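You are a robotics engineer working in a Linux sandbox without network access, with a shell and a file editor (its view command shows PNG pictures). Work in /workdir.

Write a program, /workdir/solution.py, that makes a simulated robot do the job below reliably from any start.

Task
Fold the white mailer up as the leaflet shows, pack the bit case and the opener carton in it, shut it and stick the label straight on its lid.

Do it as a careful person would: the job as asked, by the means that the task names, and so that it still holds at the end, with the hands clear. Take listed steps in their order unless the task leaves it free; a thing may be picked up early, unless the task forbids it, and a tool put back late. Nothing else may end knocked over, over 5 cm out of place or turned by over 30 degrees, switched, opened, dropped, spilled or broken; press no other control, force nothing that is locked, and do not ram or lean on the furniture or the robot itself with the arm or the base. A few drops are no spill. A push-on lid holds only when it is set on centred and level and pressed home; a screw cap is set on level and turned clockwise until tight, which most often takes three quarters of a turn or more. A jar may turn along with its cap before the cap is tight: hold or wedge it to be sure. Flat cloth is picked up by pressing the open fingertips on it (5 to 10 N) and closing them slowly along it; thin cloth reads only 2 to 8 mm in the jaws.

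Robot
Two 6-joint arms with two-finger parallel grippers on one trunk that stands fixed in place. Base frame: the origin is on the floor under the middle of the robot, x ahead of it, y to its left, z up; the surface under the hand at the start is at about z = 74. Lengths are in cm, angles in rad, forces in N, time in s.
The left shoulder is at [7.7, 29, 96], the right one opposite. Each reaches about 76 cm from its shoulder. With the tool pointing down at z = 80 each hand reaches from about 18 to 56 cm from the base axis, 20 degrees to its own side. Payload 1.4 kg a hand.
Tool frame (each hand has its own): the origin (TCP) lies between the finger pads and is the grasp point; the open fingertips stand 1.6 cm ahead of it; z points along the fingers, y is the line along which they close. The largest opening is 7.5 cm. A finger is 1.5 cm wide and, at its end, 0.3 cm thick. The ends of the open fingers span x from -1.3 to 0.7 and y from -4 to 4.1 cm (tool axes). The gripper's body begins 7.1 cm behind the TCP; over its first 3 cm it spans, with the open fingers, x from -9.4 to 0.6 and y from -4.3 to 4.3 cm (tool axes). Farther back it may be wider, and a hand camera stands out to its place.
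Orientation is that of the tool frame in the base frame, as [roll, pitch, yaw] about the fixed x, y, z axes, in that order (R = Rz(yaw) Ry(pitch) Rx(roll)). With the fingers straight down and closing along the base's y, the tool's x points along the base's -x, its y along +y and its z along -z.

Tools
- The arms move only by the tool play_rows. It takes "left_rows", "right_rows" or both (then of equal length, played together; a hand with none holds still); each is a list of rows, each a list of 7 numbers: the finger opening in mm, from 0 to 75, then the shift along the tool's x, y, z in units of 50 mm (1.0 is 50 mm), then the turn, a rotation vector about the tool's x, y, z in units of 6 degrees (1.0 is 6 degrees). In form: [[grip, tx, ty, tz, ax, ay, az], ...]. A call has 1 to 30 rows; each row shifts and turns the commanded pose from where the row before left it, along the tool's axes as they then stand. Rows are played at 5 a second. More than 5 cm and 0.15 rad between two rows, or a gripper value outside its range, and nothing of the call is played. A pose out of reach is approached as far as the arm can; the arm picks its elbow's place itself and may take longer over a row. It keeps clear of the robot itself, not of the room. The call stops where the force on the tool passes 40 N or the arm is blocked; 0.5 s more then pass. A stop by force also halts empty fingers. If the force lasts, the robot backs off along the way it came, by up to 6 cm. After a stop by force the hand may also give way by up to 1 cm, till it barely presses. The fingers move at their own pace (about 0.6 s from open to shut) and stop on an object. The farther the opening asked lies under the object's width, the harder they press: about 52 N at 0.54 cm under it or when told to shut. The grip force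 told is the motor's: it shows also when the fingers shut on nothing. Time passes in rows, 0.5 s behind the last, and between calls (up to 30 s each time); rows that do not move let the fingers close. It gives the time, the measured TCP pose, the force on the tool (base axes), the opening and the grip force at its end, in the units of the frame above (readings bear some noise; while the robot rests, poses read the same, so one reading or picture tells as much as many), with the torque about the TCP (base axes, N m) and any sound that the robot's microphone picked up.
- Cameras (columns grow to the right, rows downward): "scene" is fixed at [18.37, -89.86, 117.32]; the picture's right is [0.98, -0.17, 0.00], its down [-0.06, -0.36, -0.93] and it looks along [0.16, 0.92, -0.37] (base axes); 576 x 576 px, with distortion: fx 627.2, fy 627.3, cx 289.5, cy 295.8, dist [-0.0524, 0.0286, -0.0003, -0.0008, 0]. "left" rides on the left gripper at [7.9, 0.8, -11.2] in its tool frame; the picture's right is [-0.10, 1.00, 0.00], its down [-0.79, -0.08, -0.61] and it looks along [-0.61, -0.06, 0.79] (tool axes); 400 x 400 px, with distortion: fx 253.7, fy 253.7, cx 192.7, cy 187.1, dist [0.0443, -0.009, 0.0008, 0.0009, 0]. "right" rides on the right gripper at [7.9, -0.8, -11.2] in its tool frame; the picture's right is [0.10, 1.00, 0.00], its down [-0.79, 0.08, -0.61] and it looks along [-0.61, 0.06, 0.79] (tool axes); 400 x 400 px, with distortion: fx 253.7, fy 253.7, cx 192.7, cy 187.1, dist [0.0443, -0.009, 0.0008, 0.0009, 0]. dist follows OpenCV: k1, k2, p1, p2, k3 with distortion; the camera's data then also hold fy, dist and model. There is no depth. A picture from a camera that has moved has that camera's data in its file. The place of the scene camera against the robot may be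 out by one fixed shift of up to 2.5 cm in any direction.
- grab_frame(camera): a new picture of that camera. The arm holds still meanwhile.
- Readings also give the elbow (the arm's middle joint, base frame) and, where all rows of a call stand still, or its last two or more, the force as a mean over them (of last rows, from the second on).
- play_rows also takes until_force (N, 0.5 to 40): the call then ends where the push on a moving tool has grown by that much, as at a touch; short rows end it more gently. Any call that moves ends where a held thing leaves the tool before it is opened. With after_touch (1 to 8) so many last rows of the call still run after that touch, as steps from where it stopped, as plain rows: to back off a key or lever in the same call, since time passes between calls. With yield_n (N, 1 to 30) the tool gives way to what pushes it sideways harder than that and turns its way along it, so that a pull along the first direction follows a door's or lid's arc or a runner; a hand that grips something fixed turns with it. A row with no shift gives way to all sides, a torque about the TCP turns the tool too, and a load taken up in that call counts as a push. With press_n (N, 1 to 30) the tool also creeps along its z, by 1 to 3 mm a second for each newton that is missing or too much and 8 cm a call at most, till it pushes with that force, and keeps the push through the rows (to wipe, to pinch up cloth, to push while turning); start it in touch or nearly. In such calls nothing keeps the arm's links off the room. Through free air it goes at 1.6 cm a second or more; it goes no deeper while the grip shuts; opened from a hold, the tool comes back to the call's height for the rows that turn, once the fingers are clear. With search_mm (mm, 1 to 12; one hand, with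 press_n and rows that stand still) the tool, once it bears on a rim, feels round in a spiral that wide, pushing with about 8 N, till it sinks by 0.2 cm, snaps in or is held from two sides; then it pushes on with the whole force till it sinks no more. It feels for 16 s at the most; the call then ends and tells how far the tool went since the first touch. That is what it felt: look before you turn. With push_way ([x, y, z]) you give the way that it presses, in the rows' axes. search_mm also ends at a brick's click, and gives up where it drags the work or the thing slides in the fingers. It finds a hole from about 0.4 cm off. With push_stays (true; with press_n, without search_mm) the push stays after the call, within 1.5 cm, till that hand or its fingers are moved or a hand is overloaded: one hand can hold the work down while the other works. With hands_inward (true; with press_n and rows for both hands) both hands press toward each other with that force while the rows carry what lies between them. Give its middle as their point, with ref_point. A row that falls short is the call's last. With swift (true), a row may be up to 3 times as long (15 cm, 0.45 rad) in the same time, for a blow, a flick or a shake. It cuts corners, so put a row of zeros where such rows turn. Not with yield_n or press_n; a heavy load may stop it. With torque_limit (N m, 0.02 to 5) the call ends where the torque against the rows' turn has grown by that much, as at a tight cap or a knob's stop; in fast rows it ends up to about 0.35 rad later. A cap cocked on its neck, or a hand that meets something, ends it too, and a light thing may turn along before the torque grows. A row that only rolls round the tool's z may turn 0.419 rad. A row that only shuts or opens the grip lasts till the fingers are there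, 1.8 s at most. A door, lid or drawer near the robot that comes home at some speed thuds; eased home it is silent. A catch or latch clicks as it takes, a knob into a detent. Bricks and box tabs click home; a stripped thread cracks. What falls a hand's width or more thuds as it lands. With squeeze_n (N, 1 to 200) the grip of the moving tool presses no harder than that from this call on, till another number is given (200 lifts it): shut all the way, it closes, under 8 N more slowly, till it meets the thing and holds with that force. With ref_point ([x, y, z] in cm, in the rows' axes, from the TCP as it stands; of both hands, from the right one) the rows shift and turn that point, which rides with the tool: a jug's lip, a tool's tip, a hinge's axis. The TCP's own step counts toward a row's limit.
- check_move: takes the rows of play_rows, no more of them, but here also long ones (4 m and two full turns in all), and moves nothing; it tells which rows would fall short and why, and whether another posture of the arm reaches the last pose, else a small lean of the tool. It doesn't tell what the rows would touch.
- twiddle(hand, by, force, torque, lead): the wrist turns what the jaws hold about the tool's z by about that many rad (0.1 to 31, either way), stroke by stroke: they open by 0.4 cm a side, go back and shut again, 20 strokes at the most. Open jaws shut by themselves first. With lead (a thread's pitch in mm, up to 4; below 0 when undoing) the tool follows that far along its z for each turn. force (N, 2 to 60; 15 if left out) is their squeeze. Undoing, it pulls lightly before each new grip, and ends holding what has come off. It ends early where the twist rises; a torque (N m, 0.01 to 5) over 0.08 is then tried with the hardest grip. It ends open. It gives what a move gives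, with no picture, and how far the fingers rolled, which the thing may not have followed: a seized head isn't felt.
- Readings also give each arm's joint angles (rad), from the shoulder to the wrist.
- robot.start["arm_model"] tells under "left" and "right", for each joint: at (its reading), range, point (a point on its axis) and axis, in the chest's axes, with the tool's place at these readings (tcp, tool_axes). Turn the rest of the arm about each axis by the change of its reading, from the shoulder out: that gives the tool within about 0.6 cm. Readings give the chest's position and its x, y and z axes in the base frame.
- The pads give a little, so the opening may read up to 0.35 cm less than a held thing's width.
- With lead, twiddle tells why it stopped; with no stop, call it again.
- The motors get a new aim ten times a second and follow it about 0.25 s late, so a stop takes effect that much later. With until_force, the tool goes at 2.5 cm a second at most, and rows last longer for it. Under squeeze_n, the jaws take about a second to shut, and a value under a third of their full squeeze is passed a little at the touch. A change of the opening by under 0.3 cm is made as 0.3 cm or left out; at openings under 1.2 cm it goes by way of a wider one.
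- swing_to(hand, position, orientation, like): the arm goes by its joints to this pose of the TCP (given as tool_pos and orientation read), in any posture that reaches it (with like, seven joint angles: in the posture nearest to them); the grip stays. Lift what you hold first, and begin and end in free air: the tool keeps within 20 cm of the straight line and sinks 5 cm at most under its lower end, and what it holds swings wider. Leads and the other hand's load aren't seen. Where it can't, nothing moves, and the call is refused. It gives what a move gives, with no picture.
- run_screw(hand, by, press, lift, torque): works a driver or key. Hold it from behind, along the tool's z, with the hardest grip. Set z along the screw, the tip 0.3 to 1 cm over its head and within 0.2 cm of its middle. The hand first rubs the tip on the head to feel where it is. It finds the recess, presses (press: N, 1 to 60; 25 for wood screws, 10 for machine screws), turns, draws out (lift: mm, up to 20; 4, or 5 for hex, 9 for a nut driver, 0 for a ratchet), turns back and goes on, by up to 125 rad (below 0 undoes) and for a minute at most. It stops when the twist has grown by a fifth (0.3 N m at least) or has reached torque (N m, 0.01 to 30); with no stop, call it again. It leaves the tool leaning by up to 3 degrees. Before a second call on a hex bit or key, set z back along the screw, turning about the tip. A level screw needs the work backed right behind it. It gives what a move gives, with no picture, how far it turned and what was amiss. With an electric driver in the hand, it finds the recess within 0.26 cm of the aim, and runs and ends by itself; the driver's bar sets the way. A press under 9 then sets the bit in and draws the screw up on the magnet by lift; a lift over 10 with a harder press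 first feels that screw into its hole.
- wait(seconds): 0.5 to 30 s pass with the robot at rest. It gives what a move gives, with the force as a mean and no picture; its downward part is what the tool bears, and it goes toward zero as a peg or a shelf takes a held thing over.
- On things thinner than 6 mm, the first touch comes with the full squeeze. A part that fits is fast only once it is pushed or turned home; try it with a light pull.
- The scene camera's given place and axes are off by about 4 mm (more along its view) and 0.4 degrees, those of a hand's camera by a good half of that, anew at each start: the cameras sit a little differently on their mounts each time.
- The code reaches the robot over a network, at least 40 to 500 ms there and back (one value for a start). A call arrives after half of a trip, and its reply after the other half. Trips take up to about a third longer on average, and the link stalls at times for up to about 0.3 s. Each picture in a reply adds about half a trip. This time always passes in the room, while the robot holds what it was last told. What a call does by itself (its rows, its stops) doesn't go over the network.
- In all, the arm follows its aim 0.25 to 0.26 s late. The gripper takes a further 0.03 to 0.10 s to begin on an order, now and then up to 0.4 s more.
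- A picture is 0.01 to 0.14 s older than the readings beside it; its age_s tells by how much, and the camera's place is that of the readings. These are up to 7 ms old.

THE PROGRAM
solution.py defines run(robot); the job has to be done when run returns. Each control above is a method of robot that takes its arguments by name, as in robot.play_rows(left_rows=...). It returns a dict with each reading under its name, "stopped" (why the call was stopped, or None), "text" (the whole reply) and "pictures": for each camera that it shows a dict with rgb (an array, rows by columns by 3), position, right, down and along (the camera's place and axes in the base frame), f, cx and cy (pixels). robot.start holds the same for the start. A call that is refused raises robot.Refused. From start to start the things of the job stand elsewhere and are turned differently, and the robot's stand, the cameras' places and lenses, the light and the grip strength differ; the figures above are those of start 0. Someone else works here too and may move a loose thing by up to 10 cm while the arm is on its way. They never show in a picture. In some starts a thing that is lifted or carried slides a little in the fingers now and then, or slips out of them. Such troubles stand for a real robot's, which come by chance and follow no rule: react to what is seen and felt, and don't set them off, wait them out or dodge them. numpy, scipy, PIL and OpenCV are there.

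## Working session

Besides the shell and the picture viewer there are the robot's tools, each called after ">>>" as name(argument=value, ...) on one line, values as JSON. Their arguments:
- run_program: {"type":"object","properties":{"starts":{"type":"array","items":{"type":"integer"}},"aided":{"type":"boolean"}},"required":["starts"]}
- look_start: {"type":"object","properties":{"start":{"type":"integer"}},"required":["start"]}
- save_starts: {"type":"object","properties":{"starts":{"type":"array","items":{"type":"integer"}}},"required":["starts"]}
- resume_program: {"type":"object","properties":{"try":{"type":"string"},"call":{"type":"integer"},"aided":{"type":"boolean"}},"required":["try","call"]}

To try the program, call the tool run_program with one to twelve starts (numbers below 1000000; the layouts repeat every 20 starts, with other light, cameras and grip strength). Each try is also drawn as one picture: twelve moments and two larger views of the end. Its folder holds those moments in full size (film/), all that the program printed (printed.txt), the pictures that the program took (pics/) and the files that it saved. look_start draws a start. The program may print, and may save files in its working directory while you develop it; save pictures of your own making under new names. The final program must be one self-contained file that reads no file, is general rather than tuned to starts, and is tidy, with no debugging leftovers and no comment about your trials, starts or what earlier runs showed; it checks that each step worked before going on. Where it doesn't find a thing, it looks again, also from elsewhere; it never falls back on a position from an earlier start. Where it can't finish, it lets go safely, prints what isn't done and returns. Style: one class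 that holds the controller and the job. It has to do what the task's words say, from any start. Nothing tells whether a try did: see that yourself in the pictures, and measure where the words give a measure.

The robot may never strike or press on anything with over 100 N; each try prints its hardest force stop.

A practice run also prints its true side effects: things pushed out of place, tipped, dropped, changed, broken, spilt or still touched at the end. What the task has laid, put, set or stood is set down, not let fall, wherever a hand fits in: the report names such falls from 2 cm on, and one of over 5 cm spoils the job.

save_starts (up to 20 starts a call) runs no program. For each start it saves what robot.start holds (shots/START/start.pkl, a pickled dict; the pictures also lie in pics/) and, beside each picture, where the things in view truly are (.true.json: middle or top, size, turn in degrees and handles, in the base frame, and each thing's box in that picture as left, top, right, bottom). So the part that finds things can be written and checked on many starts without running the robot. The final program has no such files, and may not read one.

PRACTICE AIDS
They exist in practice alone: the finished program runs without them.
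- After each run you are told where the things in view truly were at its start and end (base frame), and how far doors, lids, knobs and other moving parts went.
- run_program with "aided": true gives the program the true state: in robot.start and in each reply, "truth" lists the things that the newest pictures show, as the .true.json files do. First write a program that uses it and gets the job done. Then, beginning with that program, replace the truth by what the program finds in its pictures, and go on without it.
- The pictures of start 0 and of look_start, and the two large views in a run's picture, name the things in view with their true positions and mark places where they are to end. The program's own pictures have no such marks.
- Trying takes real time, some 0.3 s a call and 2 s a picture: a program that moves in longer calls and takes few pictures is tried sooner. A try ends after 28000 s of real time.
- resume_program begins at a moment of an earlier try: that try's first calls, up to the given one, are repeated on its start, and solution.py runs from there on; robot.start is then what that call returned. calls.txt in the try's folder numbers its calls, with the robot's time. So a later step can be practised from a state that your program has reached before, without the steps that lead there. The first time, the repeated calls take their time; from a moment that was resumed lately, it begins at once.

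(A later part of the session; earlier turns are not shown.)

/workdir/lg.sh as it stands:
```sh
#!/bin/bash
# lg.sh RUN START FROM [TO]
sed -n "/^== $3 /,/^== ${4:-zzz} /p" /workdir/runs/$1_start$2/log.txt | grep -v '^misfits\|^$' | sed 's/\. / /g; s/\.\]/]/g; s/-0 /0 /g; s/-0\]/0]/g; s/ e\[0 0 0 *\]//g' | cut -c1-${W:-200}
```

```bash
cd /workdir; grep -H -E "LABEL|FAIL|HOLD" runs/126_start*/log.txt | cut -c6-230; W=250 ./lg.sh 126 66 back | head -50
```

```text
126_start32/log.txt:HOLD [-2.5  0.  50. ] [-2.5  0.  49.1] pictures 1 true skew 47.4 [39.2, -8.5, 84.6] 22 [37.  -8.6 11.2]
126_start32/log.txt:LABEL [-0.5 -1.9  6.4] -0.0 3
126_start33/log.txt:!!!! FAIL fold the right side a move was stopped (stopped in row 3 (left hand): the force on the tool passed its limit at 53 N (the readings are from after the stop); the commanded pose is now the measured
126_start33/log.txt:!!!! FAIL fold the right side the left hand missed the side wall ['fold_side:1556', 'hold_by_side:1587']
126_start33/log.txt:!!!! FAIL fold the right side the left hand missed the side wall ['fold_side:1556', 'hold_by_side:1587']
126_start33/log.txt:!!!! FAIL fold the right side the side wall slipped from the fingers ['fold_side:1556', 'hold_by_side:1596']
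126_start33/log.txt:!!!! FAIL fold the right side the left hand missed the side wall ['fold_side:1556', 'hold_by_side:1587']
126_start33/log.txt:!!!! FAIL fold the right side a move was stopped (stopped in row 10 (left hand): the arm was blocked (forearm on something outside); the commanded pose is now the measured one) ['review:1898']
126_start34/log.txt:!!!! FAIL fold the right side a move was stopped (stopped in row 3 (left hand): the force on the tool passed its limit at 49 N (the readings are from after the stop); the commanded pose is now the measured
126_start34/log.txt:HOLD [-2.5  0.  55. ] [-2.5  0.  55. ] pictures 1 true skew 53.0 [38.9, -8.4, 84.6] 22 [36.8 -8.6 11.1]
126_start34/log.txt:LABEL [-0.5 -1.7  6.4] -0.1 3
126_start41/log.txt:HOLD [-2.5  0.  35. ] [-2.5  0.  33.3] pictures 1 true skew 31.6 [39.0, -7.7, 84.3] 22 [37.2 -8.6 11.1]
126_start41/log.txt:LABEL [-0.1 -1.9  6.4] -0.8 3
126_start43/log.txt:HOLD [-2.5  0.  35. ] [-2.5  0.  32.8] pictures 1 true skew 31.6 [39.1, -7.3, 84.5] 22 [37.4 -8.4 11.2]
126_start43/log.txt:LABEL [-0.4 -2.   6.4] -0.0 3
126_start44/log.txt:HOLD [-2.5  0.  25. ] [-2.5  0.  23.1] pictures 1 true skew 23.0 [38.8, -7.4, 84.4] 23 [37.  -8.5 11.2]
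126_start44/log.txt:LABEL [ 0.3 -1.9  6.4] -1.1 3
126_start60/log.txt:HOLD [-2.5  0.  20. ] [-2.5  0.  21.6] pictures 1 true skew 20.5 [38.7, -7.3, 84.0] 23 [37.  -8.7 10.9]
126_start60/log.txt:LABEL [-0.1 -2.   6.4] -0.1 3
126_start63/log.txt:HOLD [-2.5  0.  40. ] [-2.5  0.  40. ] pictures 1 true skew 37.3 [39.3, -7.8, 84.7] 22 [37.4 -8.4 11.3]
126_start63/log.txt:LABEL [-0.4 -1.6  6.4] 0.3 3
126_start66/log.txt:!!!! FAIL fold the back wall the back wall does not follow the lid ['fold_back_wall:1364']
126_start66/log.txt:!!!! FAIL fold the back wall a move was stopped (out of reach) ['fold_back_wall:1358', 'take_lid:1328']
126_start66/log.txt:!!!! FAIL fold the back wall a move was stopped (out of reach) ['fold_back_wall:1358', 'take_lid:1328']
126_start66/log.txt:!!!! FAIL fold the back wall a move was stopped (out of reach) ['fold_back_wall:1358', 'take_lid:1328']
126_start66/log.txt:!!!! FAIL fold the back wall a move was stopped (out of reach) ['fold_back_wall:1358', 'take_lid:1328']
126_start66/log.txt:!!!! FAIL fold the back wall a move was stopped (out of reach) ['fold_back_wall:1358', 'take_lid:1328']
126_start72/log.txt:!!!! FAIL pack the opener carton the opener carton slipped from the fingers ['pack:1641']
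126_start72/log.txt:HOLD [-2.5  0.  50. ] [-2.5  0.  50. ] pictures 1 true skew 48.3 [39.5, -8.3, 84.2] 22 [37.1 -8.4 10.8]
126_start72/log.txt:LABEL [-0.5 -1.4  6.4] -0.4 3
126_start73/log.txt:HOLD [-2.5  0.  20. ] [-2.5  0.  19. ] pictures 1 true skew 17.9 [38.8, -6.7, 84.2] 22 [37.1 -8.7 11.2]
126_start73/log.txt:LABEL [ 0.6 -1.5  6.4] -0.9 3
126_start77/log.txt:!!!! FAIL crease the tuck flap the right hand missed the tuck flap ['crease_tuck:1608']
126_start77/log.txt:!!!! FAIL crease the tuck flap the right hand missed the tuck flap ['crease_tuck:1608']
126_start77/log.txt:!!!! FAIL fold the wings the opener carton has slid under a wing ['fold_wings:1726']
126_start77/log.txt:!!!! FAIL fold the wings the opener carton has slid under a wing ['fold_wings:1726']
126_start77/log.txt:!!!! FAIL shut the lid the lid does not shut ['shut:1763']
126_start77/log.txt:!!!! FAIL shut the lid the lid does not shut ['shut:1763']
126_start77/log.txt:!!!! FAIL shut the lid the lid does not shut ['shut:1763']
126_start77/log.txt:!!!! FAIL shut the lid the lid does not shut ['shut:1763']
126_start77/log.txt:!!!! FAIL shut the lid the lid does not shut ['shut:1763']
126_start77/log.txt:!!!! FAIL shut the lid the lid does not shut ['shut:1763']
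== back call 72
73 [124] look_flat:1100 L[-1 20.8 14.8] e[0 -0.2 -0.2] F[0 0 -2] o7.5 R[-1.1 -20.9 14.9] e[-0.1 0.1 -0.1] F[-1 0 -1] o7.5 
FLAT [36.1  0.2 -0.8] 
77 [131] lift_wing:1287 L[18.3 12.1 2 ] e[-0.1 0.1 0.3] F[0 0 3] o4.5 
78 [134] lift_wing:1289 R[15.4 1.9 2.2] e[-0.1 -0.1 0.1] F[-7 -3 2] o0.0 
79 [136] lift_wing:1289 R[15.5 2 0.4] e[0 0 0.2] F[-8 -4 4] o0.0 | box[ 0   0.1 0 ]
80 [138] lift_wing:1289 R[15.4 1.9 -0.2] e[-0.1 -0.1 -0.6] F[0 -3 20] o0.0 
81 [139] lift_wing:1290 L[18.4 12.1 0.3] e[0 0.1 0.5] F[-2 1 11] o4.5 
82 [142] lift_wing:1292 L[18.3 11 0.3] e[-0.1 2.3 -0.1] F[-6 10 7] o4.53 
83 [146] lift_wing:1293 L[18.4 12.8 5.2] e[0 0.1 -0.4] F[5 -1 -1] o4.5 | Lwing 15
84 [149] lift_wing:1295 R[13.6 2.1 5.4] e[0.1 0.1 -0.2] F[7 3 -2] o0.0 
85 [153] lift_wing:1297 L[-0.8 21 14.9] e[0.2 0 -0.1] F[4 -2 0] o7.5 R[-1 -20.8 15.1] e[0 0.2 0.1] F[3 1 -1] o7.5 
88 LOOK lift_wing:1298 [36.1 0.2 -0.8] w0.02 476/515 ERR [0 -0.1 0.1] 
89 [160] raise_lid:1305 L[15.9 14.6 5.1] e[-0.1 -0.1 0.1] F[-4 1 4] o7.5 
90 [163] raise_lid:1307 R[-3.7 -7.2 2.2] e[-0.2 -0.2 0.1] F[0 0 2] o5.0 
91 [165] raise_lid:1307 R[-3.6 -6.9 0.6] e[-0.1 0.1 0.3] F[-1 -3 9] o5.0 
92 [167] raise_lid:1307 R[-3.7 -7.2 0.3] e[-0.2 -0.2 -0.3] F[-1 -3 22] o5.0 
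93 [170] raise_lid:1309 L[17.4 8.8 3.7] e[-0.1 0 -0.1] F[-3 1 2] o7.5 | Lwing 18
94 [174] raise_lid:1310 L[10.8 9.1 10.2] e[0.5 0.3 -0.6] F[6 2 -4] o7.5 | back 31 lid 8 Lwing 38 Rfe 2 box[ 0   0.2 -0.1]t1
95 [177] raise_lid:1311 | box[ 0   0.2 -0.1]t1
96 [180] raise_lid:1312 L[17 5.7 4.4] e[-0.1 0 0 ] F[-3 0 2] o7.5 | back 12 lid 1 Lwing 18
97 [185] raise_lid:1313 L[0.9 6.7 12 ] e[0.5 0.2 -0.2] F[5 1 0] o7.5 | back 91 lid 7
98 [187] raise_lid:1315 L[2.2 6.7 12.2] e[0.6 0.2 -0.1] F[-3 1 0] o5.0 
99 [188] raise_lid:1315 L[3.3 6.7 12.4] e[0.5 0.2 -0.1] F[-4 1 0] o2.52 
100 [190] raise_lid:1315 L[4.5 6.6 12.5] e[0.4 0.1 0 ] F[-4 2 -1] o0.21 | lid 4 Lwing 5
101 [191] raise_lid:1317 L[4.3 6.6 12.4] e[0.6 0.1 -0.2] F[3 2 10] o0.21 | lid 7
102 [194] raise_lid:1318 R[-5.5 -13.1 8 ] e[0 -0.1 -0.1] F[2 1 -3] o5.0 
103 [196] drag_blank:1333 R[-0.9 -20.8 14.9] e[0.1 0.2 -0.1] F[-2 0 -2] o7.5 
104 [199] drag_blank:1337 L[3.1 6.1 12.5] e[-0.6 -0.4 0 ] F[2 0 6] o0.21 | back 84 lid 12 Lfe 2 Louter 2 box[-2.6 -0.8 -1.2]t2
105 [200] drag_blank:1340 R[-0.9 -21.2 15.1] e[0.1 -0.2 0.1] F[-5 0 -1] o7.5 | box[1.8 1  1.8]t2
108 LOOK drag_blank:1341 [40.5 4.1 11.1] w0.01 182/279 ERR [0.1 0.2 0.3] 
109 [205] drag_blank:1337 L[4 6.6 12.5] e[0.3 0.1 -0.1] F[1 1 7] o0.21 | back 87 box[-0.8  0.1  0.2]
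110 [206] drag_blank:1340 R[-1 -21.1 15 ] e[0 -0.1 0 ] F[1 0 0] o7.5 | box[1.6 0.9 0.7]
113 LOOK drag_blank:1341 [40.2 3.9 10.2] back87 w0.02 253/293 ERR [0 0 0.4] 
114 [211] drag_blank:1337 L[4.3 6.6 12.5] e[0.6 0.1 -0.1] F[4 2 4] o0.21 | back 93 lid 6 box[0.4 0.2 0.2]
115 [213] drag_blank:1340 R[-1.1 -21 15 ] e[-0.1 0 0 ] F[6 0 1] o7.5 | box[ 1.2  0  -0.1]
118 LOOK drag_blank:1341 [39.8 2.9 9.2] back93 lid6 Lwing8 w0.04 264/296 ERR [-0.1 0 0.3] 
119 [218] fold_back_wall:1361 L[-3.8 6.5 8.6] e[0 0 -0.1] F[-1 1 8] o0.21 | back 135 lid 2 box[0  0  -0.7]
122 LOOK fold_back_wall:1363 [39.7 3 8.6] back180 w0.01 324/352 ERR [-0.1 0 0.1] back+44
!!!! FAIL fold the back wall the back wall does not follow the lid ['fold_back_wall:1364']
124 [223] back_out:1034 L[-3.6 6.3 8.7] e[0.1 -0.1 0.1] F[-1 1 0] o0.21 | box[ 0.2 -0.1 -0.1]
125 [224] back_out:1036 L[-3.6 6.3 8.6] e[0.1 0 0 ] F[1 0 3] o2.71 | back 130 Lwing 12
126 [226] back_out:1039 L[-5.9 9.2 10.8] F[1 -2 -2] o2.71 | back 116 Louter 0 box[-5   3.1  9.4]t5 !! out of reach left hand out of reach, approached as far as the arm can: row 2 (row 2: joint 3 at its end (1 is at the shoulder); short by 0.4 cm
127 [227] back_out:1039 L[-6 9.4 11 ] F[1 -2 -2] o2.71 | back 114 box[-5   3.1  9.4]t7 !! out of reach left hand out of reach, approached as far as the arm can: row 1 (row 1: joint 3 at its end (1 is at the shoulder); short by 2.6 cm
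128 [228] back_out:1039 L[-7.5 11.5 14.6] e[-1.5 2.1 3.6] F[-1 -1 -3] o2.72 | back 84 box[ -9.3   7  -22.9]t34
129 [230] back_out:1034 R[-1.9 -21.1 14.9] F[0 -1 2] o7.5 | box[ -9.2   7.1 -23.5]t34
130 [232] back_out:1039 R[-3 -23.9 21 ] e[0 0 -0.2] F[3 0 -1] o7.5 | box[ -9.2   7.1 -23.5]t34
131 [235] review:1898 L[-0.9 21.1 15.1] e[0.1 0.1 0.1] F[-4 1 -2] o7.49 R[-1.1 -20.8 15.3] e[-0.1 0.2 0.3] F[0 0 2] o7.5 | box[-9.4 19.3 21.2]t79 heard: thud
134 LOOK review:1899 [24.4 0.3 -0.5] w0.01 140/164 ERR [-3.5 -21 -28.3] back+96 Lwing-4
135 [241] take_lid:1327 L[-2.6 17.1 4 ] F[-2 1 1] o7.49 | box[ 3.3 21  28.3]t75 !! out of reach left hand out of reach, approached as far as the arm can: row 7 (row 7: the arm would meet the robot's body; short by 1.1 cm and 0
```

```bash
cd /workdir && W=260 ./lg.sh 126 33 right | head -48; echo; W=260 ./lg.sh 126 34 right | head -36; grep -B3 -A2 "passed its limit" runs/126_start60/log.txt | cut -c1-250
```

```text
== right call 269
270 [475] hold_by_side:1585 L[-1.2 8.8 8.3] e[-0.2 -0.2 0.3] F[0 -1 2] o3.5 | box[-0.1  0.1 -0.1]
271 [476] hold_by_side:1586 L[-1.1 8.9 3.1] e[-0.1 -0.1 0.1] F[1 0 2] o3.5 
272 [478] hold_by_side:1587 L[-1.1 9 3 ] e[-0.1 0 0 ] F[-1 1 3] o0.88 
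273 [479] hold_by_side:1589 R[-5.6 -4.6 3.2] e[-0.2 -0.1 -0.1] F[0 0 -2] o3.04 
274 [482] hold_by_side:1590 R[-7.8 -15.7 13.9] e[0.2 0.3 -0.1] F[2 1 0] o3.04 
275 [483] hold_by_side:1593 L[-1.1 9.1 3.4] e[-0.1 0.1 -0.2] F[2 -2 -3] o0.88 
276 [486] hold_by_side:1595 L[-1 9.1 2.9] e[0 0.1 -0.1] F[-6 0 15] o0.88 | box[0.1 0.1 0 ]t2
277 [488] fold_side:1557 R[-1.2 -21 15 ] e[-0.2 0 0 ] F[-3 -2 -1] o7.49 | box[0.1 0.1 0 ]t2
280 LOOK fold_side:1558 [38.5 16.6 -0.2] Rbe-36 w0.01 219/261 ERR [0.4 0 -0.3] Rbe+4
281 [494] fold_ears:1463 R[10.5 -11.6 2.3] e[-0.3 0 0.1] F[-5 -2 2] o0.0 | Rbe -36 box[-0.3 0   0.2]t1
282 [498] fold_ears:1465 R[3.5 -6 2.3] e[-0.1 -0.1 -0.1] F[-3 -3 3] o0.0 | Rbe 150 box[-0.3 0   0.7]t1
283 [502] fold_ears:1466 | box[-0.2 0   0.7]t1
284 [506] fold_ears:1467 R[3.1 -15.5 5.2] e[0.2 -0.1 -0.3] F[0 2 -4] o0.0 | Rbe 87 box[-0.2 0   0.7]t1
285 [510] fold_ears:1469 R[-10 -10.4 2.1] e[-0.1 -0.2 -0.1] F[-2 -2 2] o0.0 | box[-0.2 0   0.7]t1
286 [516] fold_ears:1471 R[-3 -6 2.3] e[0.4 0 0.2] F[-2 -4 2] o0.0 | Rfe 143 box[-0.2 0   0.7]t1
287 [520] fold_ears:1472 | box[-0.2  0.1  0.7]t1
288 [524] fold_ears:1473 R[-2.5 -15.4 6.3] e[0.2 0.1 0.2] F[2 3 -3] o0.0 | Rfe 83 box[-0.2  0.1  0.3]t1
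289 [525] fold_side:1561 R[-1.2 -21 14.8] e[-0.2 0 -0.2] F[2 2 -2] o7.49 | box[-0.2  0.1  0.3]t1
292 LOOK fold_side:1562 [38.7 16.6 -0.2] lid-23 w0.01 207/259 ERR [0.4 -0.1 -0.2] 
293 [532] raise_flap:1485 R[-0.9 -25 1.2] e[0.1 -0.2 0.2] F[-1 0 2] o0.0 | box[-0.4  0.1  0.6]t1
294 [533] raise_flap:1488 L[-1.2 9.2 6.3] e[-0.2 0.2 -0.2] F[-2 0 -2] o0.98 | Ltop 78
295 [535] raise_flap:1489 R[-0.9 -20.7 1 ] e[0.1 -0.1 0.1] F[1 0 2] o0.0 | Linner 102
296 [536] raise_flap:1490 L[-0.5 9.1 6.4] F[-3 1 5] o0.84 | box[0.2 0.1 0.2]t1 !! stopped in row 3 (left hand): the force on the tool passed its limit at 53 N (the readings are from after the stop); the commanded pose is now the measured one stopped in row 3 (
!!!! FAIL fold the right side a move was stopped (stopped in row 3 (left hand): the force on the tool passed its limit at 53 N (the readings are from after the stop); the commanded pose is now the measured one) ['fold_side:1565', 'raise_flap:1490']
298 [538] back_out:1034 L[-0.5 9.1 6.4] F[-2 -1 3] o0.84 | box[0.2 0.1 0.2]t1
299 [540] back_out:1036 L[-0.8 9.2 6.2] e[-0.3 0 -0.2] F[-1 0 1] o3.36 
300 [541] back_out:1039 L[-4.8 9 14.5] e[-0.3 0 -0.5] F[-1 -1 -2] o3.36 
301 [542] back_out:1034 R[-0.9 -20.7 1 ] F[0 -1 -1] o0.0 
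302 [545] back_out:1039 R[-0.7 -26.2 14.7] e[0.2 -0.2 -0.3] F[0 0 -2] o0.0 
303 [548] review:1898 L[-2.9 18.2 16 ] e[-1.9 -2.8 1 ] F[-1 -25 13] o7.49 R[-1.3 -21 15.1] e[-0.3 0 0.1] F[-1 -1 0] o7.49 
306 LOOK review:1899 [39 16.9 0 ] w0.03 263/338 ERR [0.2 0.2 -0.1] 
307 [554] hold_by_side:1585 L[0.3 11.1 6.9] e[1.3 2.1 -1.1] F[0 0 4] o3.5 | box[ 0.1 -0.2 -0.7]
308 [555] hold_by_side:1586 L[4.4 9.6 5.8] e[5.4 0.6 2.8] F[-8 2 28] o3.46 | box[ 5.1 -1.6 -0.2]
309 [556] hold_by_side:1587 L[-0.4 9.9 2.4] e[0.6 0.9 -0.6] F[1 0 1] o0.0 | box[ 5.2 -1.3  1.1]
!!!! FAIL fold the right side the left hand missed the side wall ['fold_side:1556', 'hold_by_side:1587']
311 [558] back_out:1034 L[-0.2 11 1.7] e[0.2 1.1 -0.7] F[0 -1 2] o0.0 
312 [560] back_out:1039 L[-4.7 10.9 14.1] e[-0.3 1 -0.9] F[0 0 -3] o0.0 
313 [561] back_out:1034 R[-1.8 -21.2 15.1] e[-0.1 0.1 0 ] F[4 0 0] o7.49 
314 [565] review:1898 L[-2.8 17.9 16.1] e[-1.8 -3.1 1.1] F[4 -24 14] o7.49 R[-1.1 -20.8 15.2] e[-0.1 0.2 0.2] F[-3 -3 -1] o7.49 
317 LOOK review:1899 [44.4 15.8 1.1] w0.02 316/384 ERR [0.2 0.3 -0.1] 
318 [571] hold_by_side:1585 L[0.2 11.3 6.9] e[1.2 2.3 -1.1] F[0 1 3] o3.46 | box[-0.2 -0.3  0.1]
319 [572] hold_by_side:1586 L[-0.2 10.5 2.5] e[0.8 1.5 -0.5] F[0 1 4] o3.46 | lid -27 Ltop 76 box[ 0.1 -2.4  2.3]
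320 [573] hold_by_side:1587 L[-0.4 10.3 2.4] e[0.6 1.3 -0.6] F[1 1 1] o0.0 
!!!! FAIL fold the right side the left hand missed the side wall ['fold_side:1556', 'hold_by_side:1587']
322 [575] back_out:1034 L[0.2 11.4 1.8] e[0.5 1.1 -0.6] F[2 0 0] o0.0 
323 [577] back_out:1039 L[-4 10.8 14.1] e[0.4 0.7 -0.9] F[0 0 -3] o0.0 
324 [578] back_out:1034 R[-6.8 -19.5 15.2] e[0.1 0.1 0 ] F[-5 -3 -1] o7.49 

== right call 270
271 [417] hold_by_side:1585 L[-1.2 8.9 8.3] e[-0.2 -0.1 0.3] F[0 1 1] o3.5 | box[0   0  -0.1]
272 [418] hold_by_side:1586 L[-1 8.9 3.2] e[0 -0.1 0.2] F[1 0 2] o3.5 
273 [420] hold_by_side:1587 L[-1.1 8.8 3.1] e[-0.1 -0.2 0.1] F[-2 2 0] o0.87 
274 [421] hold_by_side:1589 R[-5.6 -4.5 3.2] e[-0.2 0 -0.2] F[3 1 -2] o3.02 
275 [424] hold_by_side:1590 R[-7.7 -15.8 13.9] e[0.3 0.2 -0.1] F[4 1 0] o3.02 
276 [424] hold_by_side:1593 L[-1.2 9 3.4] e[-0.2 0 -0.2] F[0 0 -3] o0.86 | box[-0.2  0.3 -0.1]
277 [428] hold_by_side:1595 L[-1.3 9 2.9] e[-0.3 0 -0.1] F[-10 1 24] o0.86 | box[0  0.3 0.6]
278 [429] fold_side:1557 R[-1 -21.2 15 ] e[0 -0.2 0 ] F[1 -1 0] o7.49 
281 LOOK fold_side:1558 [38.2 16.8 0.3] w0.02 251/298 ERR [0.1 0 -0.3] 
282 [434] fold_ears:1463 R[10.7 -11.6 2.4] e[-0.1 0 0.2] F[-4 -1 3] o0.0 | box[-0.1 0   0.3]
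283 [438] fold_ears:1465 R[3.5 -6 2 ] e[-0.2 -0.1 -0.4] F[-3 -3 3] o0.0 | Rbe 154
284 [442] fold_ears:1466 
285 [445] fold_ears:1467 R[3.1 -15.4 5.4] e[0.2 0.1 -0.1] F[2 2 -4] o0.0 | Rbe 90
286 [450] fold_ears:1469 R[-10 -10.5 2.2] e[-0.2 -0.2 0 ] F[-1 -2 3] o0.0 
287 [455] fold_ears:1471 R[-3 -6 2.2] e[0.3 -0.1 0 ] F[-3 -3 2] o0.0 | Rfe 143
288 [460] fold_ears:1472 
289 [463] fold_ears:1473 R[-2.5 -15.4 6.1] e[0.2 0 0 ] F[3 2 -3] o0.0 | Rfe 83
290 [464] fold_side:1561 R[-1.1 -20.8 14.9] e[-0.1 0.2 -0.1] F[-1 0 -2] o7.45 
293 LOOK fold_side:1562 [38.3 16.8 0 ] w0.01 223/276 ERR [0.3 0 -0.1] 
294 [470] raise_flap:1485 R[-0.9 -25 1.2] e[0.1 -0.2 0.2] F[-1 -1 2] o0.0 | box[-0.3  0   0.1]
295 [471] raise_flap:1488 L[-1.1 9 6.4] e[-0.1 0 -0.1] F[0 0 -3] o0.99 | box[-0.1  0.2  0.5]
296 [473] raise_flap:1489 R[-1 -20.8 0.8] e[0 -0.2 -0.1] F[-2 -1 2] o0.0 | Ltop 78 Linner 102
297 [474] raise_flap:1490 L[-0.9 9 6.3] F[-5 0 4] o0.86 | box[0.1 0.2 0.1] !! stopped in row 3 (left hand): the force on the tool passed its limit at 49 N (the readings are from after the stop); the commanded pose is now the measured one stopped in row 3 (left
!!!! FAIL fold the right side a move was stopped (stopped in row 3 (left hand): the force on the tool passed its limit at 49 N (the readings are from after the stop); the commanded pose is now the measured one) ['fold_side:1565', 'raise_flap:1490']
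299 [475] back_out:1034 L[-0.9 9 6.3] F[-3 0 4] o0.86 
300 [476] back_out:1036 L[-1 8.9 6.2] e[-0.1 -0.1 -0.1] F[2 0 0] o3.34 
301 [478] back_out:1039 L[-4.9 8.9 14.7] e[-0.1 -0.1 -0.3] F[0 0 -2] o3.34 
302 [479] back_out:1034 R[-1 -20.8 0.8] F[0 0 0] o0.0 
303 [481] back_out:1039 R[-0.9 -26.1 14.7] e[0 0 -0.3] F[1 1 -3] o0.0 
304 [484] review:1898 L[-1.1 21.2 15 ] e[-0.1 0.2 0 ] F[-4 -2 -1] o7.49 R[-1.2 -20.9 15.2] e[-0.2 0.1 0.2] F[2 1 0] o7.47 
307 LOOK review:1899 [38.4 16.9 0.2] w0.02 307/389 ERR [0 -0.1 0.1] 
308 [489] hold_by_side:1585 L[-1.2 8.9 8 ] e[-0.2 -0.1 0 ] F[0 0 3] o3.48 
309 [490] hold_by_side:1586 L[-1.1 9 2.9] e[-0.1 0 -0.1] F[-4 0 1] o3.48 
310 [491] hold_by_side:1587 L[-1 9 2.9] e[0 0 -0.1] F[-2 1 0] o0.86 | box[-0.1  0.2 -0.5]
311 [493] hold_by_side:1592 R[-3.4 -36.4 18 ] e[0.2 0 0 ] F[4 1 1] o7.47 
251 [354] seat_tabs:1536 L[2.9 9. 1.2] e[-0.1 -0. 0.3] F[-4 1 29] o0.93 | Ltop 73 Linner 108
252 [355] seat_tabs:1536 L[2.9 9.1 0.9] e[-0.1 0.1 0.1] F[-9 3 29] o0.93 | Ltop 75 Linner 105
253 [356] seat_tabs:1536 L[2.8 9.1 0.9] e[-0.2 0.1 0.1] F[-6 3 30] o0.93 | Ltop 79 Linner 102
254 [357] seat_tabs:1536 L[3.2 9. 1.5] e[0. 0. 0.] F[-5 4 20] o0.93 | Ltop 81 Linner 100 !! stopped in row 1 (left hand): the force on the tool passed its limit at 41 N (the readings are from after the stop); the commanded pose is now the measured on
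255 [358] seat_tabs:1539 L[3.2 8.9 1.5] e[0.2 -0.1 -0.1] F[-4 0 6] o0.93 
256 [359] seat_tabs:1540 L[3.1 8.9 1.4] e[0.1 -0.1 -0.2] F[-2 1 6] o1.35 
```

```bash
cd /workdir && for d in runs/12[346]_start*; do echo -n "${d:5} "; awk '/== right/{f=1} f&&/raise_flap:/{n++; if(n>=2&&n<=4) print}' $d/log.txt | sed -E 's/^[0-9]+ \[[0-9]+\] raise_flap:[0-9]+ //; s/!!.*/STOP/; s/R\[.*o0\.0[0-9]* /R /; s/ +/ /g' | tr '\n' ';' | cut -c1-230; echo; done
```

```text
123_start20 
123_start21 L[-1.2 9. 6.3] e[-0.2 0. -0.2] F[-1 0 -4] o0.87 | box[-0. 0.2 0.2]t1;R | box[-0. 0.2 0.2]t1;L[-1.4 9.2 2.8] e[-0.4 0.2 -0.2] F[-2 -1 18] o0.87 | Router 7 Rtop 4 Rinner 4;

123_start22 L[-1.1 9. 6.2] e[-0.1 0. -0.3] F[1 -1 -4] o0.86 | box[ 0. 0.2 -0.1]t1;R | box[ 0. 0.2 -0.1]t1;L[-1.2 9. 2.8] e[-0.2 0. -0.2] F[-4 0 24] o0.86 | Router 7 Rtop 4 Rinner 4;

123_start23 L[-1.3 9. 6.5] e[-0.3 0. -0. ] F[-1 0 -4] o0.87 | box[-0.2 0.2 0.1]t1;R | box[-0.1 0.2 0.1]t1;L[-1.2 9.1 2.9] e[-0.2 0.1 -0.1] F[-2 1 19] o0.87 | Router 7 Rtop 4 Rinner 4;

123_start24 L[-1.5 8.8 6.5] e[-0.5 -0.2 -0. ] F[0 0 -4] o0.86 | box[-0.3 0.1 -0.4]t1;R | box[-0.3 0.1 -0.4]t1;L[-1.5 8.9 3. ] e[-0.5 -0.1 -0. ] F[-4 0 16] o0.86 | Router 8 Rtop 4 Rinner 4;

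123_start25 L[-1.3 9.1 6.3] e[-0.3 0.1 -0.2] F[1 0 -4] o0.86 | box[-0.2 0.3 -0. ]t1;R | box[-0.2 0.3 0.4]t1;L[-1.1 9.2 2.9] e[-0.1 0.2 -0.1] F[-3 -2 24] o0.86 | Router 7 Rtop 4 Rinner 4 box[ 0.1 0.3 -0.2];

123_start26 
123_start27 
123_start28 L[-1.2 9.1 6.2] e[-0.2 0.1 -0.3] F[0 0 -4] o0.86 | box[-0.2 0.3 0.1]t1;R | box[-0.2 0.3 0.1]t1;L[-1. 9.1 2.9] e[0. 0.1 -0.1] F[-4 1 24] o0.86 | Router 7 Rtop 4 Rinner 3 box[ 0.2 0.3 -0.6];

123_start29 L[-1.2 9.1 6.3] e[-0.2 0.1 -0.2] F[2 -1 -4] o0.87 | box[-0.3 0.2 0.1]t1;R | box[-0.3 0.2 0.1]t1;L[-1. 9.1 3. ] e[-0. 0.1 0. ] F[0 0 17] o0.87 | Router 6 Rtop 4 Rinner 3 box[ 0.1 0.2 -0.4];

124_start30 L[-1.2 9.1 6.4] e[-0.2 0.1 -0.1] F[-1 -1 -3] o0.86 | box[-0.2 0.2 0.2]t1;R | box[-0.1 0.2 0.2]t1;L[-1. 9. 2.9] e[-0. 0. -0.1] F[-9 0 23] o0.86 | Router 7 Rtop 4 Rinner 3 box[ 0.2 0.2 -0.3];

124_start32 L[-1.2 9.1 6.3] e[-0.2 0.1 -0.2] F[0 -1 -3] o0.85 | box[ 0. 0.4 -0.6]t1;R | box[ 0.1 0.4 -0.6]t1;L[-1.2 9.1 2.8] e[-0.2 0.1 -0.2] F[-5 0 26] o0.85 | Router 7 Rtop 4 Rinner 3;

124_start33 L[-1.2 9. 6.5] e[-0.2 -0. 0. ] F[0 1 -3] o0.88 | box[-0.4 0.2 0.6]t1;R | box[-0.3 0.1 0.6]t1;L[-1.1 9.1 3. ] e[-0.1 0.1 -0. ] F[-4 0 25] o0.88 | Router 8 Rtop 4 Rinner 4 box[-0.1 0. -0.1];

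124_start34 L[-1.1 9.1 6.4] e[-0.1 0.1 -0.1] F[0 0 -4] o0.86 | box[-0.2 0.3 -0.2]t1;R | box[-0.2 0.4 -0.2]t1;L[-1.1 9.1 2.9] e[-0.1 0.1 -0.1] F[-7 0 23] o0.86 | Router 7 Rtop 4 Rinner 3 box[-0. 0.4 -0.4];

124_start35 L[-1.1 9.1 6.2] e[-0.1 0.1 -0.3] F[0 -1 -4] o0.86 ;R ;L[-1.4 9. 2.7] e[-0.4 0. -0.3] F[-4 1 26] o0.86 | Router 6 Rtop 3 Rinner 3 box[-0.2 0.4 0.1];

124_start37 L[-1.3 9.1 6.4] e[-0.3 0.1 -0.1] F[0 -1 -4] o0.86 | box[-0.3 0.3 -0.2]t1;R | box[-0.3 0.3 -0.2]t1;L[-1.3 8.9 2.8] e[-0.3 -0.1 -0.2] F[-6 1 19] o0.86 | Router 7 Rtop 4 Rinner 4;

124_start39 L[-1.3 9. 6.4] e[-0.3 -0. -0.1] F[1 1 -3] o0.85 | box[-0.4 0.4 -0.5]t1;R | box[-0.3 0.4 -0.5]t1;L[-1.5 9. 2.7] e[-0.5 -0. -0.3] F[-6 2 25] o0.85 | Router 7 Rtop 4 Rinner 3;

124_start40 L[-1.2 9.1 6.2] e[-0.2 0.1 -0.3] F[0 0 -4] o0.86 | box[-0.2 0.4 -0.3]t1;R | box[-0.2 0.4 -0.3]t1;L[-1.1 9.2 2.8] e[-0.1 0.2 -0.2] F[-6 -1 17] o0.86 | Router 6 Rtop 4 Rinner 3 box[ 0.1 0.3 -0.5];

124_start43 
124_start46 L[-1.3 9.2 6.1] e[-0.3 0.2 -0.4] F[0 -1 -2] o0.85 | box[-0.3 0.4 0.2]t4;R | box[-0.2 0.4 0.2]t4;L[-1.1 9.1 2.7] e[-0.1 0.1 -0.3] F[-3 0 17] o0.85 | Router 6 Rtop 4 Rinner 3 box[ 0.2 0.4 -0.9];

124_start47 L[-1.2 9.3 6.4] e[-0.2 0.3 -0.1] F[1 0 -2] o0.87 | box[-0. 0.6 0.2]t1;R | box[0.1 0.6 0.2]t1;L[-1.5 9.1 2.7] e[-0.5 0.1 -0.3] F[-5 0 23] o0.87 | Router 7 Rtop 4 Rinner 3;

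124_start51 L[-1.1 9. 6.4] e[-0.1 0. -0.1] F[2 -1 -2] o0.87 | box[-0.1 0.3 -0.1]t1;R | box[-0.1 0.3 -0.1]t1;L[-1.2 9.2 3. ] e[-0.2 0.2 -0. ] F[-7 0 24] o0.87 | Router 7 Rtop 4 Rinner 3;

126_start32 L[-1. 9.2 6.4] e[0. 0.2 -0.1] F[0 0 -4] o0.85 | box[-0.1 0.5 -0.2]t1;R | box[-0.1 0.5 -0.2]t1;L[-1. 9. 2.9] e[-0. -0. -0.1] F[-5 1 12] o0.85 | Router 6 Rtop 4 Rinner 3 box[ 0.1 0.5 -0.7];

126_start33 L[-1.2 9.2 6.3] e[-0.2 0.2 -0.2] F[-2 0 -2] o0.98 | Ltop 78;R | Linner 102;L[-0.5 9.1 6.4] e[0. 0. 0.] F[-3 1 5] o0.84 | box[0.2 0.1 0.2]t1 STOP;

126_start34 L[-1.1 9. 6.4] e[-0.1 0. -0.1] F[0 0 -3] o0.99 | box[-0.1 0.2 0.5];R | Ltop 78 Linner 102;L[-0.9 9. 6.3] e[0. 0. 0.] F[-5 0 4] o0.86 | box[0.1 0.2 0.1] STOP;

126_start41 L[-1.2 9. 6.3] e[-0.2 0. -0.2] F[4 -1 -1] o0.85 | box[-0.3 0.3 -0.2]t1;R | box[-0.3 0.3 -0.2]t1;L[-1.2 9.1 2.9] e[-0.2 0.1 -0.1] F[-3 0 20] o0.85 | Router 7 Rtop 4 Rinner 4 box[-0.1 0.3 -0.2];

126_start43 L[-1.3 9.2 6.3] e[-0.3 0.2 -0.2] F[-1 -1 -3] o0.85 | box[ 0. 0.4 -0.1]t1;R | box[ 0. 0.4 -0.1]t1;L[-1.2 9.1 2.9] e[-0.2 0.1 -0.1] F[-6 1 20] o0.85 | Router 8 Rtop 4 Rinner 4 box[ 0.2 0.3 -0.1];

126_start44 L[-1.3 9.2 6.4] e[-0.3 0.2 -0.1] F[0 0 -3] o0.86 | box[-0.1 0.5 -0.1]t1;R | box[-0.1 0.5 -0.1]t1;L[-1.4 9.1 2.8] e[-0.4 0.1 -0.2] F[-7 1 25] o0.86 | Router 6 Rtop 3 Rinner 3 box[ 0.1 0.6 -0.1];

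126_start60 L[-1. 9. 6.2] e[-0. -0. -0.3] F[2 1 -2] o0.85 | box[ 0. 0.3 -0.1]t1;R | box[ 0. 0.3 -0.1]t1;L[-1.4 9.1 2.7] e[-0.4 0.1 -0.3] F[-3 0 22] o0.85 | Router 7 Rtop 4 Rinner 3 box[-0.2 0.3 -0.1];

126_start63 L[-1.3 9.1 6.2] e[-0.3 0.1 -0.3] F[0 0 -3] o0.88 | box[-0.3 0.5 0.1]t1;R | box[-0.3 0.5 0.1]t1;L[-1.2 9.1 3. ] e[-0.2 0.1 -0. ] F[-7 0 24] o0.88 | Router 7 Rtop 4 Rinner 3 box[-0. 0.5 0.1];

126_start66 
126_start72 L[-1.2 9.1 6.2] e[-0.2 0.1 -0.3] F[0 0 -3] o0.86 | box[-0.2 0.4 0.1];R ;L[-1.3 9.1 2.6] e[-0.3 0.1 -0.4] F[-7 1 24] o0.86 | Router 7 Rtop 4 Rinner 3 box[0. 0.4 0.1];

126_start73 L[-1.2 9.1 6.2] e[-0.2 0.1 -0.3] F[-1 0 -3] o0.86 | box[-0.4 0.1 -0.3]t1;R | box[-0.3 0.1 -0.3]t1;L[-1.3 9.2 2.9] e[-0.3 0.2 -0.1] F[-3 0 20] o0.86 | Router 6 Rtop 3 Rinner 3;

126_start77 L[-1.2 9.2 6.2] e[-0.2 0.2 -0.3] F[1 -1 -4] o0.86 | box[-0.1 0.4 -0.2]t1;R | box[-0.1 0.4 -0.2]t1;L[-1. 9.1 2.8] e[-0. 0.1 -0.2] F[-1 0 20] o0.86 | Router 7 Rtop 4 Rinner 3 box[ 0.2 0.3 -0.8];
```

```bash
cd /workdir && sed -n 1,58p dev/dry.py | cut -c1-260; W=240 ./lg.sh 126 77 tuck case | head -60
```

```text
"""dry run: reach and clearance of every row over the 20 layouts"""
import sys; sys.path.insert(0,'/workdir/dev')
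import numpy as np, pickle, job, collections
from job import *
import plan
from lay import truth
np.set_printoptions(suppress=True,precision=1,linewidth=200)
EASEL=[((57.5,17),(61.4,-24)),((57.9,15),(62.5,-27)),((69.6,12),(61.4,-28.6)),((72.5,16),(70.4,-28)),((62.9,40),(65,-2.5)),((56.8,17),(69,-23.6)),((68.6,21),(78.6,-19)),((67.5,13),(68,-29)),((59,3),(64.6,-39)),((66,1.4),(69.6,-41)),((62.5,19),(60,-24)),((67,29
EDGE=[49.5,59,51.5,63,69,60,60,51.5,51,56,57,70,75,46,60,61,58,60,54,51]
def hull(h,p,R,g): return plan.Hand(h,p+R@TIP-TABLE*EZ,R,int(round(g/15)*15),(0,0,0))
def boxdist(P,frame,half,top):
    Q=(P-[frame[0],frame[1],0])@rot_z(frame[2]); return np.maximum(np.maximum(np.abs(Q[:,0])-half[0],np.abs(Q[:,1])-half[1]),Q[:,2]-top).min()
class Dry(MailerJob):
    def __init__(s,n,every=2):
        st=pickle.load(open(f'/workdir/shots/{n}/start.pkl','rb')); s.T=T=truth(n); s.n=n; s.every=every
        class Rb: start=st
        super().__init__(Rb); m=T['white mailer']; s.true0=vec(*m['centre'][:2],wrap(m['yaw']+90,180))
        s.real={k:vec(*T[k]['centre'][:2],T[k]['yaw']) for k in ITEMS}; l=T['label']; s.lab=vec(*l['centre'][:2],l['yaw']+90)
        s.feeder=vec(*to_base(s.lab,(4.3,0,0))[:2],s.lab[2]); s.worst={}; s.stage=''; s.rows=collections.Counter(); s.calls=0; s.poses=[]; s.busy=None; s.hulls={}; s.time=0
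    def read_pose(s,h): return s.commanded[h] if h in s.commanded else super().read_pose(h)
    def note(s,kind,v,info):
        k=(s.stage,kind)
        if v<s.worst.get(k,(99,))[0]: s.worst[k]=(round(float(v),1),s.n,info)
    def play(s,path,**o):
        s.held=frozenset(h for h in s.held if s.grips[h]==0 or s.stage in('back','front')); s.calls+=1; s.time+=0.8
        import inspect; ln,fn=[(f.lineno,f.function) for f in inspect.stack(0)[1:9] if f.function not in('move','go','both','fly','press','set_grip','pinch','withdraw','carry')][0]
        for i,poses in enumerate(path):
            n=len(list(s.rows_to(poses).values())[0]); s.rows[s.stage]+=n; s.time+=0.2*n
            for h,(p,R) in poses.items():
                q,m=inverse(h,p,R); j=np.argmin(np.minimum(q-JOINT_RANGE[:,0],JOINT_RANGE[:,1]-q)); s.note('reach',np.degrees(m),f'{h[0]}{ln}:{i}/{len(path)}j{j+1}')
                if i==len(path)-1: s.poses.append((s.stage,h,p,R))
            if i%s.every and i!=len(path)-1: continue
            for h in HANDS:
                if h in poses or h not in s.hulls: s.hulls[h]=hull(h,*s.commanded[h],s.grips[h])
            for h in poses:
                a=s.hulls[h]; P=np.vstack(a.P); tag=f'{h[0]}{ln}:{i}/{len(path)}'; W=np.vstack(a.P[:13])
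                s.note('plate',np.maximum(W[:,0]-16,W[:,2]-12.5).min()+0.8,tag); s.note('table',np.vstack(a.P[6:])[:,2].min(),tag)
                if h==LEFT:
                    pts=forward(h,inverse(h,*s.commanded[h])[0])[2]; ymax=max(pts[2:5,1].max()+4,P[:,1].max()); s.note('wall',EDGE[s.n]+3-ymax,tag); pass
                if s.stage!='peel' or h==LEFT: s.note('feeder',boxdist(P,s.feeder,(6.7,6),7.5),tag)
                else: s.note('feeder',boxdist(np.vstack(a.P[6:]),s.feeder,(6,6),7.5),tag)
                A,B=np.array(EASEL[s.n],float); t=(B-A)/np.linalg.norm(B-A); u=(P[:,:2]-A)@t; d=(P[:,:2]-A)@[t[1],-t[0]]+0.3*P[:,2]
                s.note('easel',np.maximum(np.maximum(d,np.maximum(-u,u-np.linalg.norm(B-A))),P[:,2]-30).min(),tag)
                if s.swung and s.boxcheck and s.stage not in('prepare','clear','square'):
                    T,S=placed_panels(dict(s.folds,x=s.box[0],y=s.box[1],yaw=s.box[2])); X=np.einsum('nij,nj->ni',T[RIM_PANEL],RIM_POINTS)+S[RIM_PANEL]-TABLE*EZ
                    dd=a.dist(X[X[:,2]>0.4] if (X[:,2]>0.4).any() else X[:1]-99); s.note(f'box{h[0]}{ln}',dd[0],tag+dd[1])
                if s.carried and h==LEFT and s.stage!='clear':
                    nm,ax,_=s.carried; p,R=s.commanded[h]; C=(SIZES[nm]*list(itertools.product(np.linspace(-.5,.5,7),(-.5,.5),(0,1)))-0.7*EZ)@ax@R.T+p+R@TIP-TABLE*EZ; Q=to_frame(s.box,C+TABLE*EZ)
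                    d=np.maximum(np.abs(np.maximum(np.abs(Q[:,0])-5.4,np.abs(Q[:,1])-9)),Q[:,2]-6.5).min(); s.note('load',d,tag)
                for k,f in s.real.items():
                    if k!=s.busy and not(fn=='pick' and k==s.last): s.note('item',boxdist(P,f,SIZES[k]/2,1.9),tag)
            P=np.vstack(s.hulls[RIGHT].P); Q=np.vstack(s.hulls[LEFT].P)
            if P[:,1].max()>Q[:,1].min()-3: s.note('hands',s.hulls[LEFT].dist(P[P[:,1]>Q[:,1].min()-3])[0],f'{ln}:{i}/{len(path)}')
        s.swung=False
    swung=False; boxcheck=len(sys.argv)>3
    def swing(s,*a,**k): s.swung=True; return super().swing(*a,**k)
    def holds(s,h,*a,**k): return h in s.held and s.grips[h]==0
    held=frozenset()
== tuck call 317
318 [564] crease_tuck:1601 R[-2.9 -36.1 18.2] e[0.1 -0.1 0.2] F[3 1 1] o7.49 | box[0   0.3 -0.1]
319 [565] hold_by_side:1592 R[-4.3 -49.9 18 ] e[0 -0.1 0 ] F[-2 2 -2] o7.49 
320 [567] hold_by_side:1593 L[-1.2 9.1 3.3] e[-0.2 0.1 -0.3] F[1 0 -3] o0.86 | box[-0.1  0.3 -0.3]t2
321 [570] hold_by_side:1595 L[-1.3 9 2.9] e[-0.3 0 -0.1] F[-4 -1 16] o0.86 | box[-0.3  0.1 -1.1]t1
322 [572] crease_tuck:1603 R[-1.2 -20.8 14.9] e[-0.2 0.2 -0.1] F[-4 -1 -1] o7.49 | box[-0.2  0.1 -1.1]t1
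325 LOOK crease_tuck:1604 [37.2 3.2 -0.9] back98 lid-38 Lwing-5 w0.02 136/196 ERR [0.4 0 0.3] back+14 lid-12 Lwing-15
326 [577] crease_tuck:1606 R[9.6 -10.9 17.9] e[-0.1 0.1 0.2] F[-2 0 1] o7.49 | box[-0.3 0   0.1]t1
327 [579] crease_tuck:1607 R[11.4 -5 17.3] e[1.8 -1.5 -0.3] F[-2 -9 2] o7.49 | lid -29 box[ 0.4 -0.1  4.2]t4
328 [580] crease_tuck:1608 R[10.2 -3.5 17.7] e[0.5 0 0 ] F[-2 -1 1] o0.0 | lid -24 box[0.3 0.9 3 ]
!!!! FAIL crease the tuck flap the right hand missed the tuck flap ['crease_tuck:1608']
330 [582] back_out:1034 L[-1.4 9.4 2.9] e[0.1 0.1 0.1] F[-2 3 1] o0.86 
331 [584] back_out:1036 L[-1.5 9.3 2.9] F[0 0 0] o3.36 
332 [586] back_out:1039 L[-5.7 9.2 14.8] e[-0.3 0 -0.2] F[0 0 -3] o3.36 
333 [587] back_out:1034 R[10.1 -3.6 17.5] e[0 -0.1 -0.1] F[-4 -2 -1] o0.0 
334 [588] back_out:1039 R[9.8 -8.6 22.2] e[0.1 -0.1 -0.3] F[0 0 -3] o0.0 
335 [592] review:1898 L[-0.9 21 15 ] e[0.1 0 0 ] F[-5 -1 -1] o7.49 R[-1 -20.9 15 ] e[0 0.1 0 ] F[4 1 1] o7.49 
338 LOOK review:1899 [37.6 4.1 2.2] back87 lid-27 Lwing8 w0.04 255/338 ERR [0.1 0 0.1] 
339 [596] crease_tuck:1601 R[-2.8 -36.1 18.2] e[0.2 -0.1 0.2] F[0 0 -2] o7.49 | box[-0.1 0  -0.1]
340 [599] hold_by_side:1585 L[-1.1 9 8.1] e[-0.1 0 0.1] F[1 0 2] o3.49 
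341 [601] hold_by_side:1586 L[-1.1 9 2.9] e[-0.1 0 -0.1] F[-1 0 2] o3.49 
342 [602] hold_by_side:1587 L[-1.1 9 3 ] e[-0.1 0 0 ] F[1 1 2] o0.86 | box[-0.2  0.3 -0.7]
343 [604] hold_by_side:1592 R[-5 -37 18.1] e[0.1 -0.1 0.1] F[4 -2 1] o7.49 
344 [605] hold_by_side:1593 L[-1.1 9.1 3.4] e[-0.1 0.1 -0.2] F[0 0 -4] o0.86 
345 [607] hold_by_side:1595 L[-1.4 9.2 2.8] e[-0.4 0.2 -0.2] F[-4 2 16] o0.86 
346 [609] crease_tuck:1603 R[-1.2 -20.8 15 ] e[-0.2 0.2 0 ] F[0 0 2] o7.49 
349 LOOK crease_tuck:1604 [37 3.4 -0.9] back94 tuck-4 Lwing-4 w0.02 133/199 ERR [0.3 0 -0.4] back+10 lid-4 tuck-4 Lwing-14
350 [614] crease_tuck:1606 R[8.8 -11 18.1] e[-0.1 0 0 ] F[-2 -1 0] o7.49 | box[-0.3  0   0.4]
351 [615] crease_tuck:1607 R[8.8 -3.6 18.1] e[-0.1 -0.1 0 ] F[-1 -2 1] o7.49 
352 [617] crease_tuck:1608 R[8.9 -3.6 18.2] e[0 -0.1 0 ] F[-4 -2 -1] o0.0 
!!!! FAIL crease the tuck flap the right hand missed the tuck flap ['crease_tuck:1608']
354 [619] back_out:1034 L[-1.3 8.8 2.9] e[0.2 0 0.1] F[-5 3 6] o0.86 
355 [620] back_out:1036 L[-1.3 8.7 2.9] e[0.2 -0.1 0.1] F[-1 1 2] o3.36 
356 [622] back_out:1039 L[-5.4 8.5 14.8] e[-0.1 -0.1 -0.2] F[-1 2 -2] o3.36 
357 [623] back_out:1034 R[9 -3.7 18.2] e[0.1 -0.1 0 ] F[2 2 1] o0.0 
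358 [625] back_out:1039 R[8.3 -8.9 22.7] e[0.1 -0.3 -0.3] F[-4 -1 -2] o0.0 
359 [628] review:1898 L[-0.8 21.1 15.1] e[0.2 0.1 0.1] F[-3 -1 -1] o7.49 R[-0.9 -20.8 15.1] e[0.1 0.2 0.1] F[4 1 0] o7.49 
362 LOOK review:1899 [36.8 3.4 -0.3] back87 tuck0 Lwing7 w0.03 241/327 ERR [0 -0.1 0.1] 
363 [632] crease_tuck:1601 R[-3 -36.1 17.9] e[0 -0.1 -0.1] F[-1 2 -2] o7.49 | box[0   0.1 -0.1]
364 [636] hold_by_side:1585 L[-1.1 9 8.1] e[-0.1 0 0.1] F[0 0 2] o3.49 
365 [637] hold_by_side:1586 L[-1.1 8.9 3 ] e[-0.1 -0.1 0 ] F[0 1 2] o3.49 
366 [638] hold_by_side:1587 L[-1.1 8.9 2.9] e[-0.1 -0.1 -0.1] F[-3 2 1] o0.86 
367 [640] hold_by_side:1592 R[-2.7 -36.3 18 ] e[-0.1 0.1 0 ] F[-3 1 -1] o7.49 
368 [641] hold_by_side:1593 L[-1.2 9 3.4] e[-0.2 0 -0.2] F[1 0 -3] o0.86 | box[-0.2  0.3 -0.4]
369 [643] hold_by_side:1595 L[-1.4 9.1 2.8] e[-0.4 0.1 -0.2] F[1 0 16] o0.86 
370 [645] crease_tuck:1603 R[-1 -20.9 15.2] e[0 0.1 0.2] F[0 0 2] o7.49 
373 LOOK crease_tuck:1604 [38.3 3.3 0 ] back100 lid-40 w0.02 173/208 ERR [1.6 0 0.7] back+16 lid-14 Lwing-4
374 [650] crease_tuck:1606 R[9.4 -10.9 17.8] e[-0.1 0.1 0.2] F[-1 0 2] o7.49 | box[-1.6  0  -0.7]
375 [652] crease_tuck:1607 R[9.5 -3.5 17.6] e[-0.1 0 0 ] F[4 2 2] o7.49 
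376 [653] crease_tuck:1608 R[9.3 -3.4 17.6] e[-0.3 0.1 0.1] F[3 1 4] o0.22 | lid -21 tuck 28
377 [656] crease_tuck:1609 R[9.5 -3.4 14.9] e[0.1 0.1 0.1] F[0 1 4] o0.22 | lid -35 tuck 108
378 [660] crease_tuck:1610 
379 [663] crease_tuck:1611 R[8.5 -3.4 17.3] e[0.1 0.1 0 ] F[-4 -2 -1] o0.19 | lid -23 tuck 61
380 [664] crease_tuck:1612 R[8.6 -3.5 17.2] e[0.1 0 0 ] F[1 1 1] o3.01 
381 [666] crease_tuck:1613 R[7.1 -12 19.5] e[0.1 0 -0.1] F[4 1 0] o3.01 
382 [668] crease_tuck:1615 R[-1 -20.9 15.1] e[0 0.1 0.1] F[-4 -1 -1] o7.46 
385 LOOK crease_tuck:1616 [38.6 3.3 0.3] tuck62 w0.02 165/215 ERR [1.9 0 1 ] back+16 lid-16
== case call 385
```

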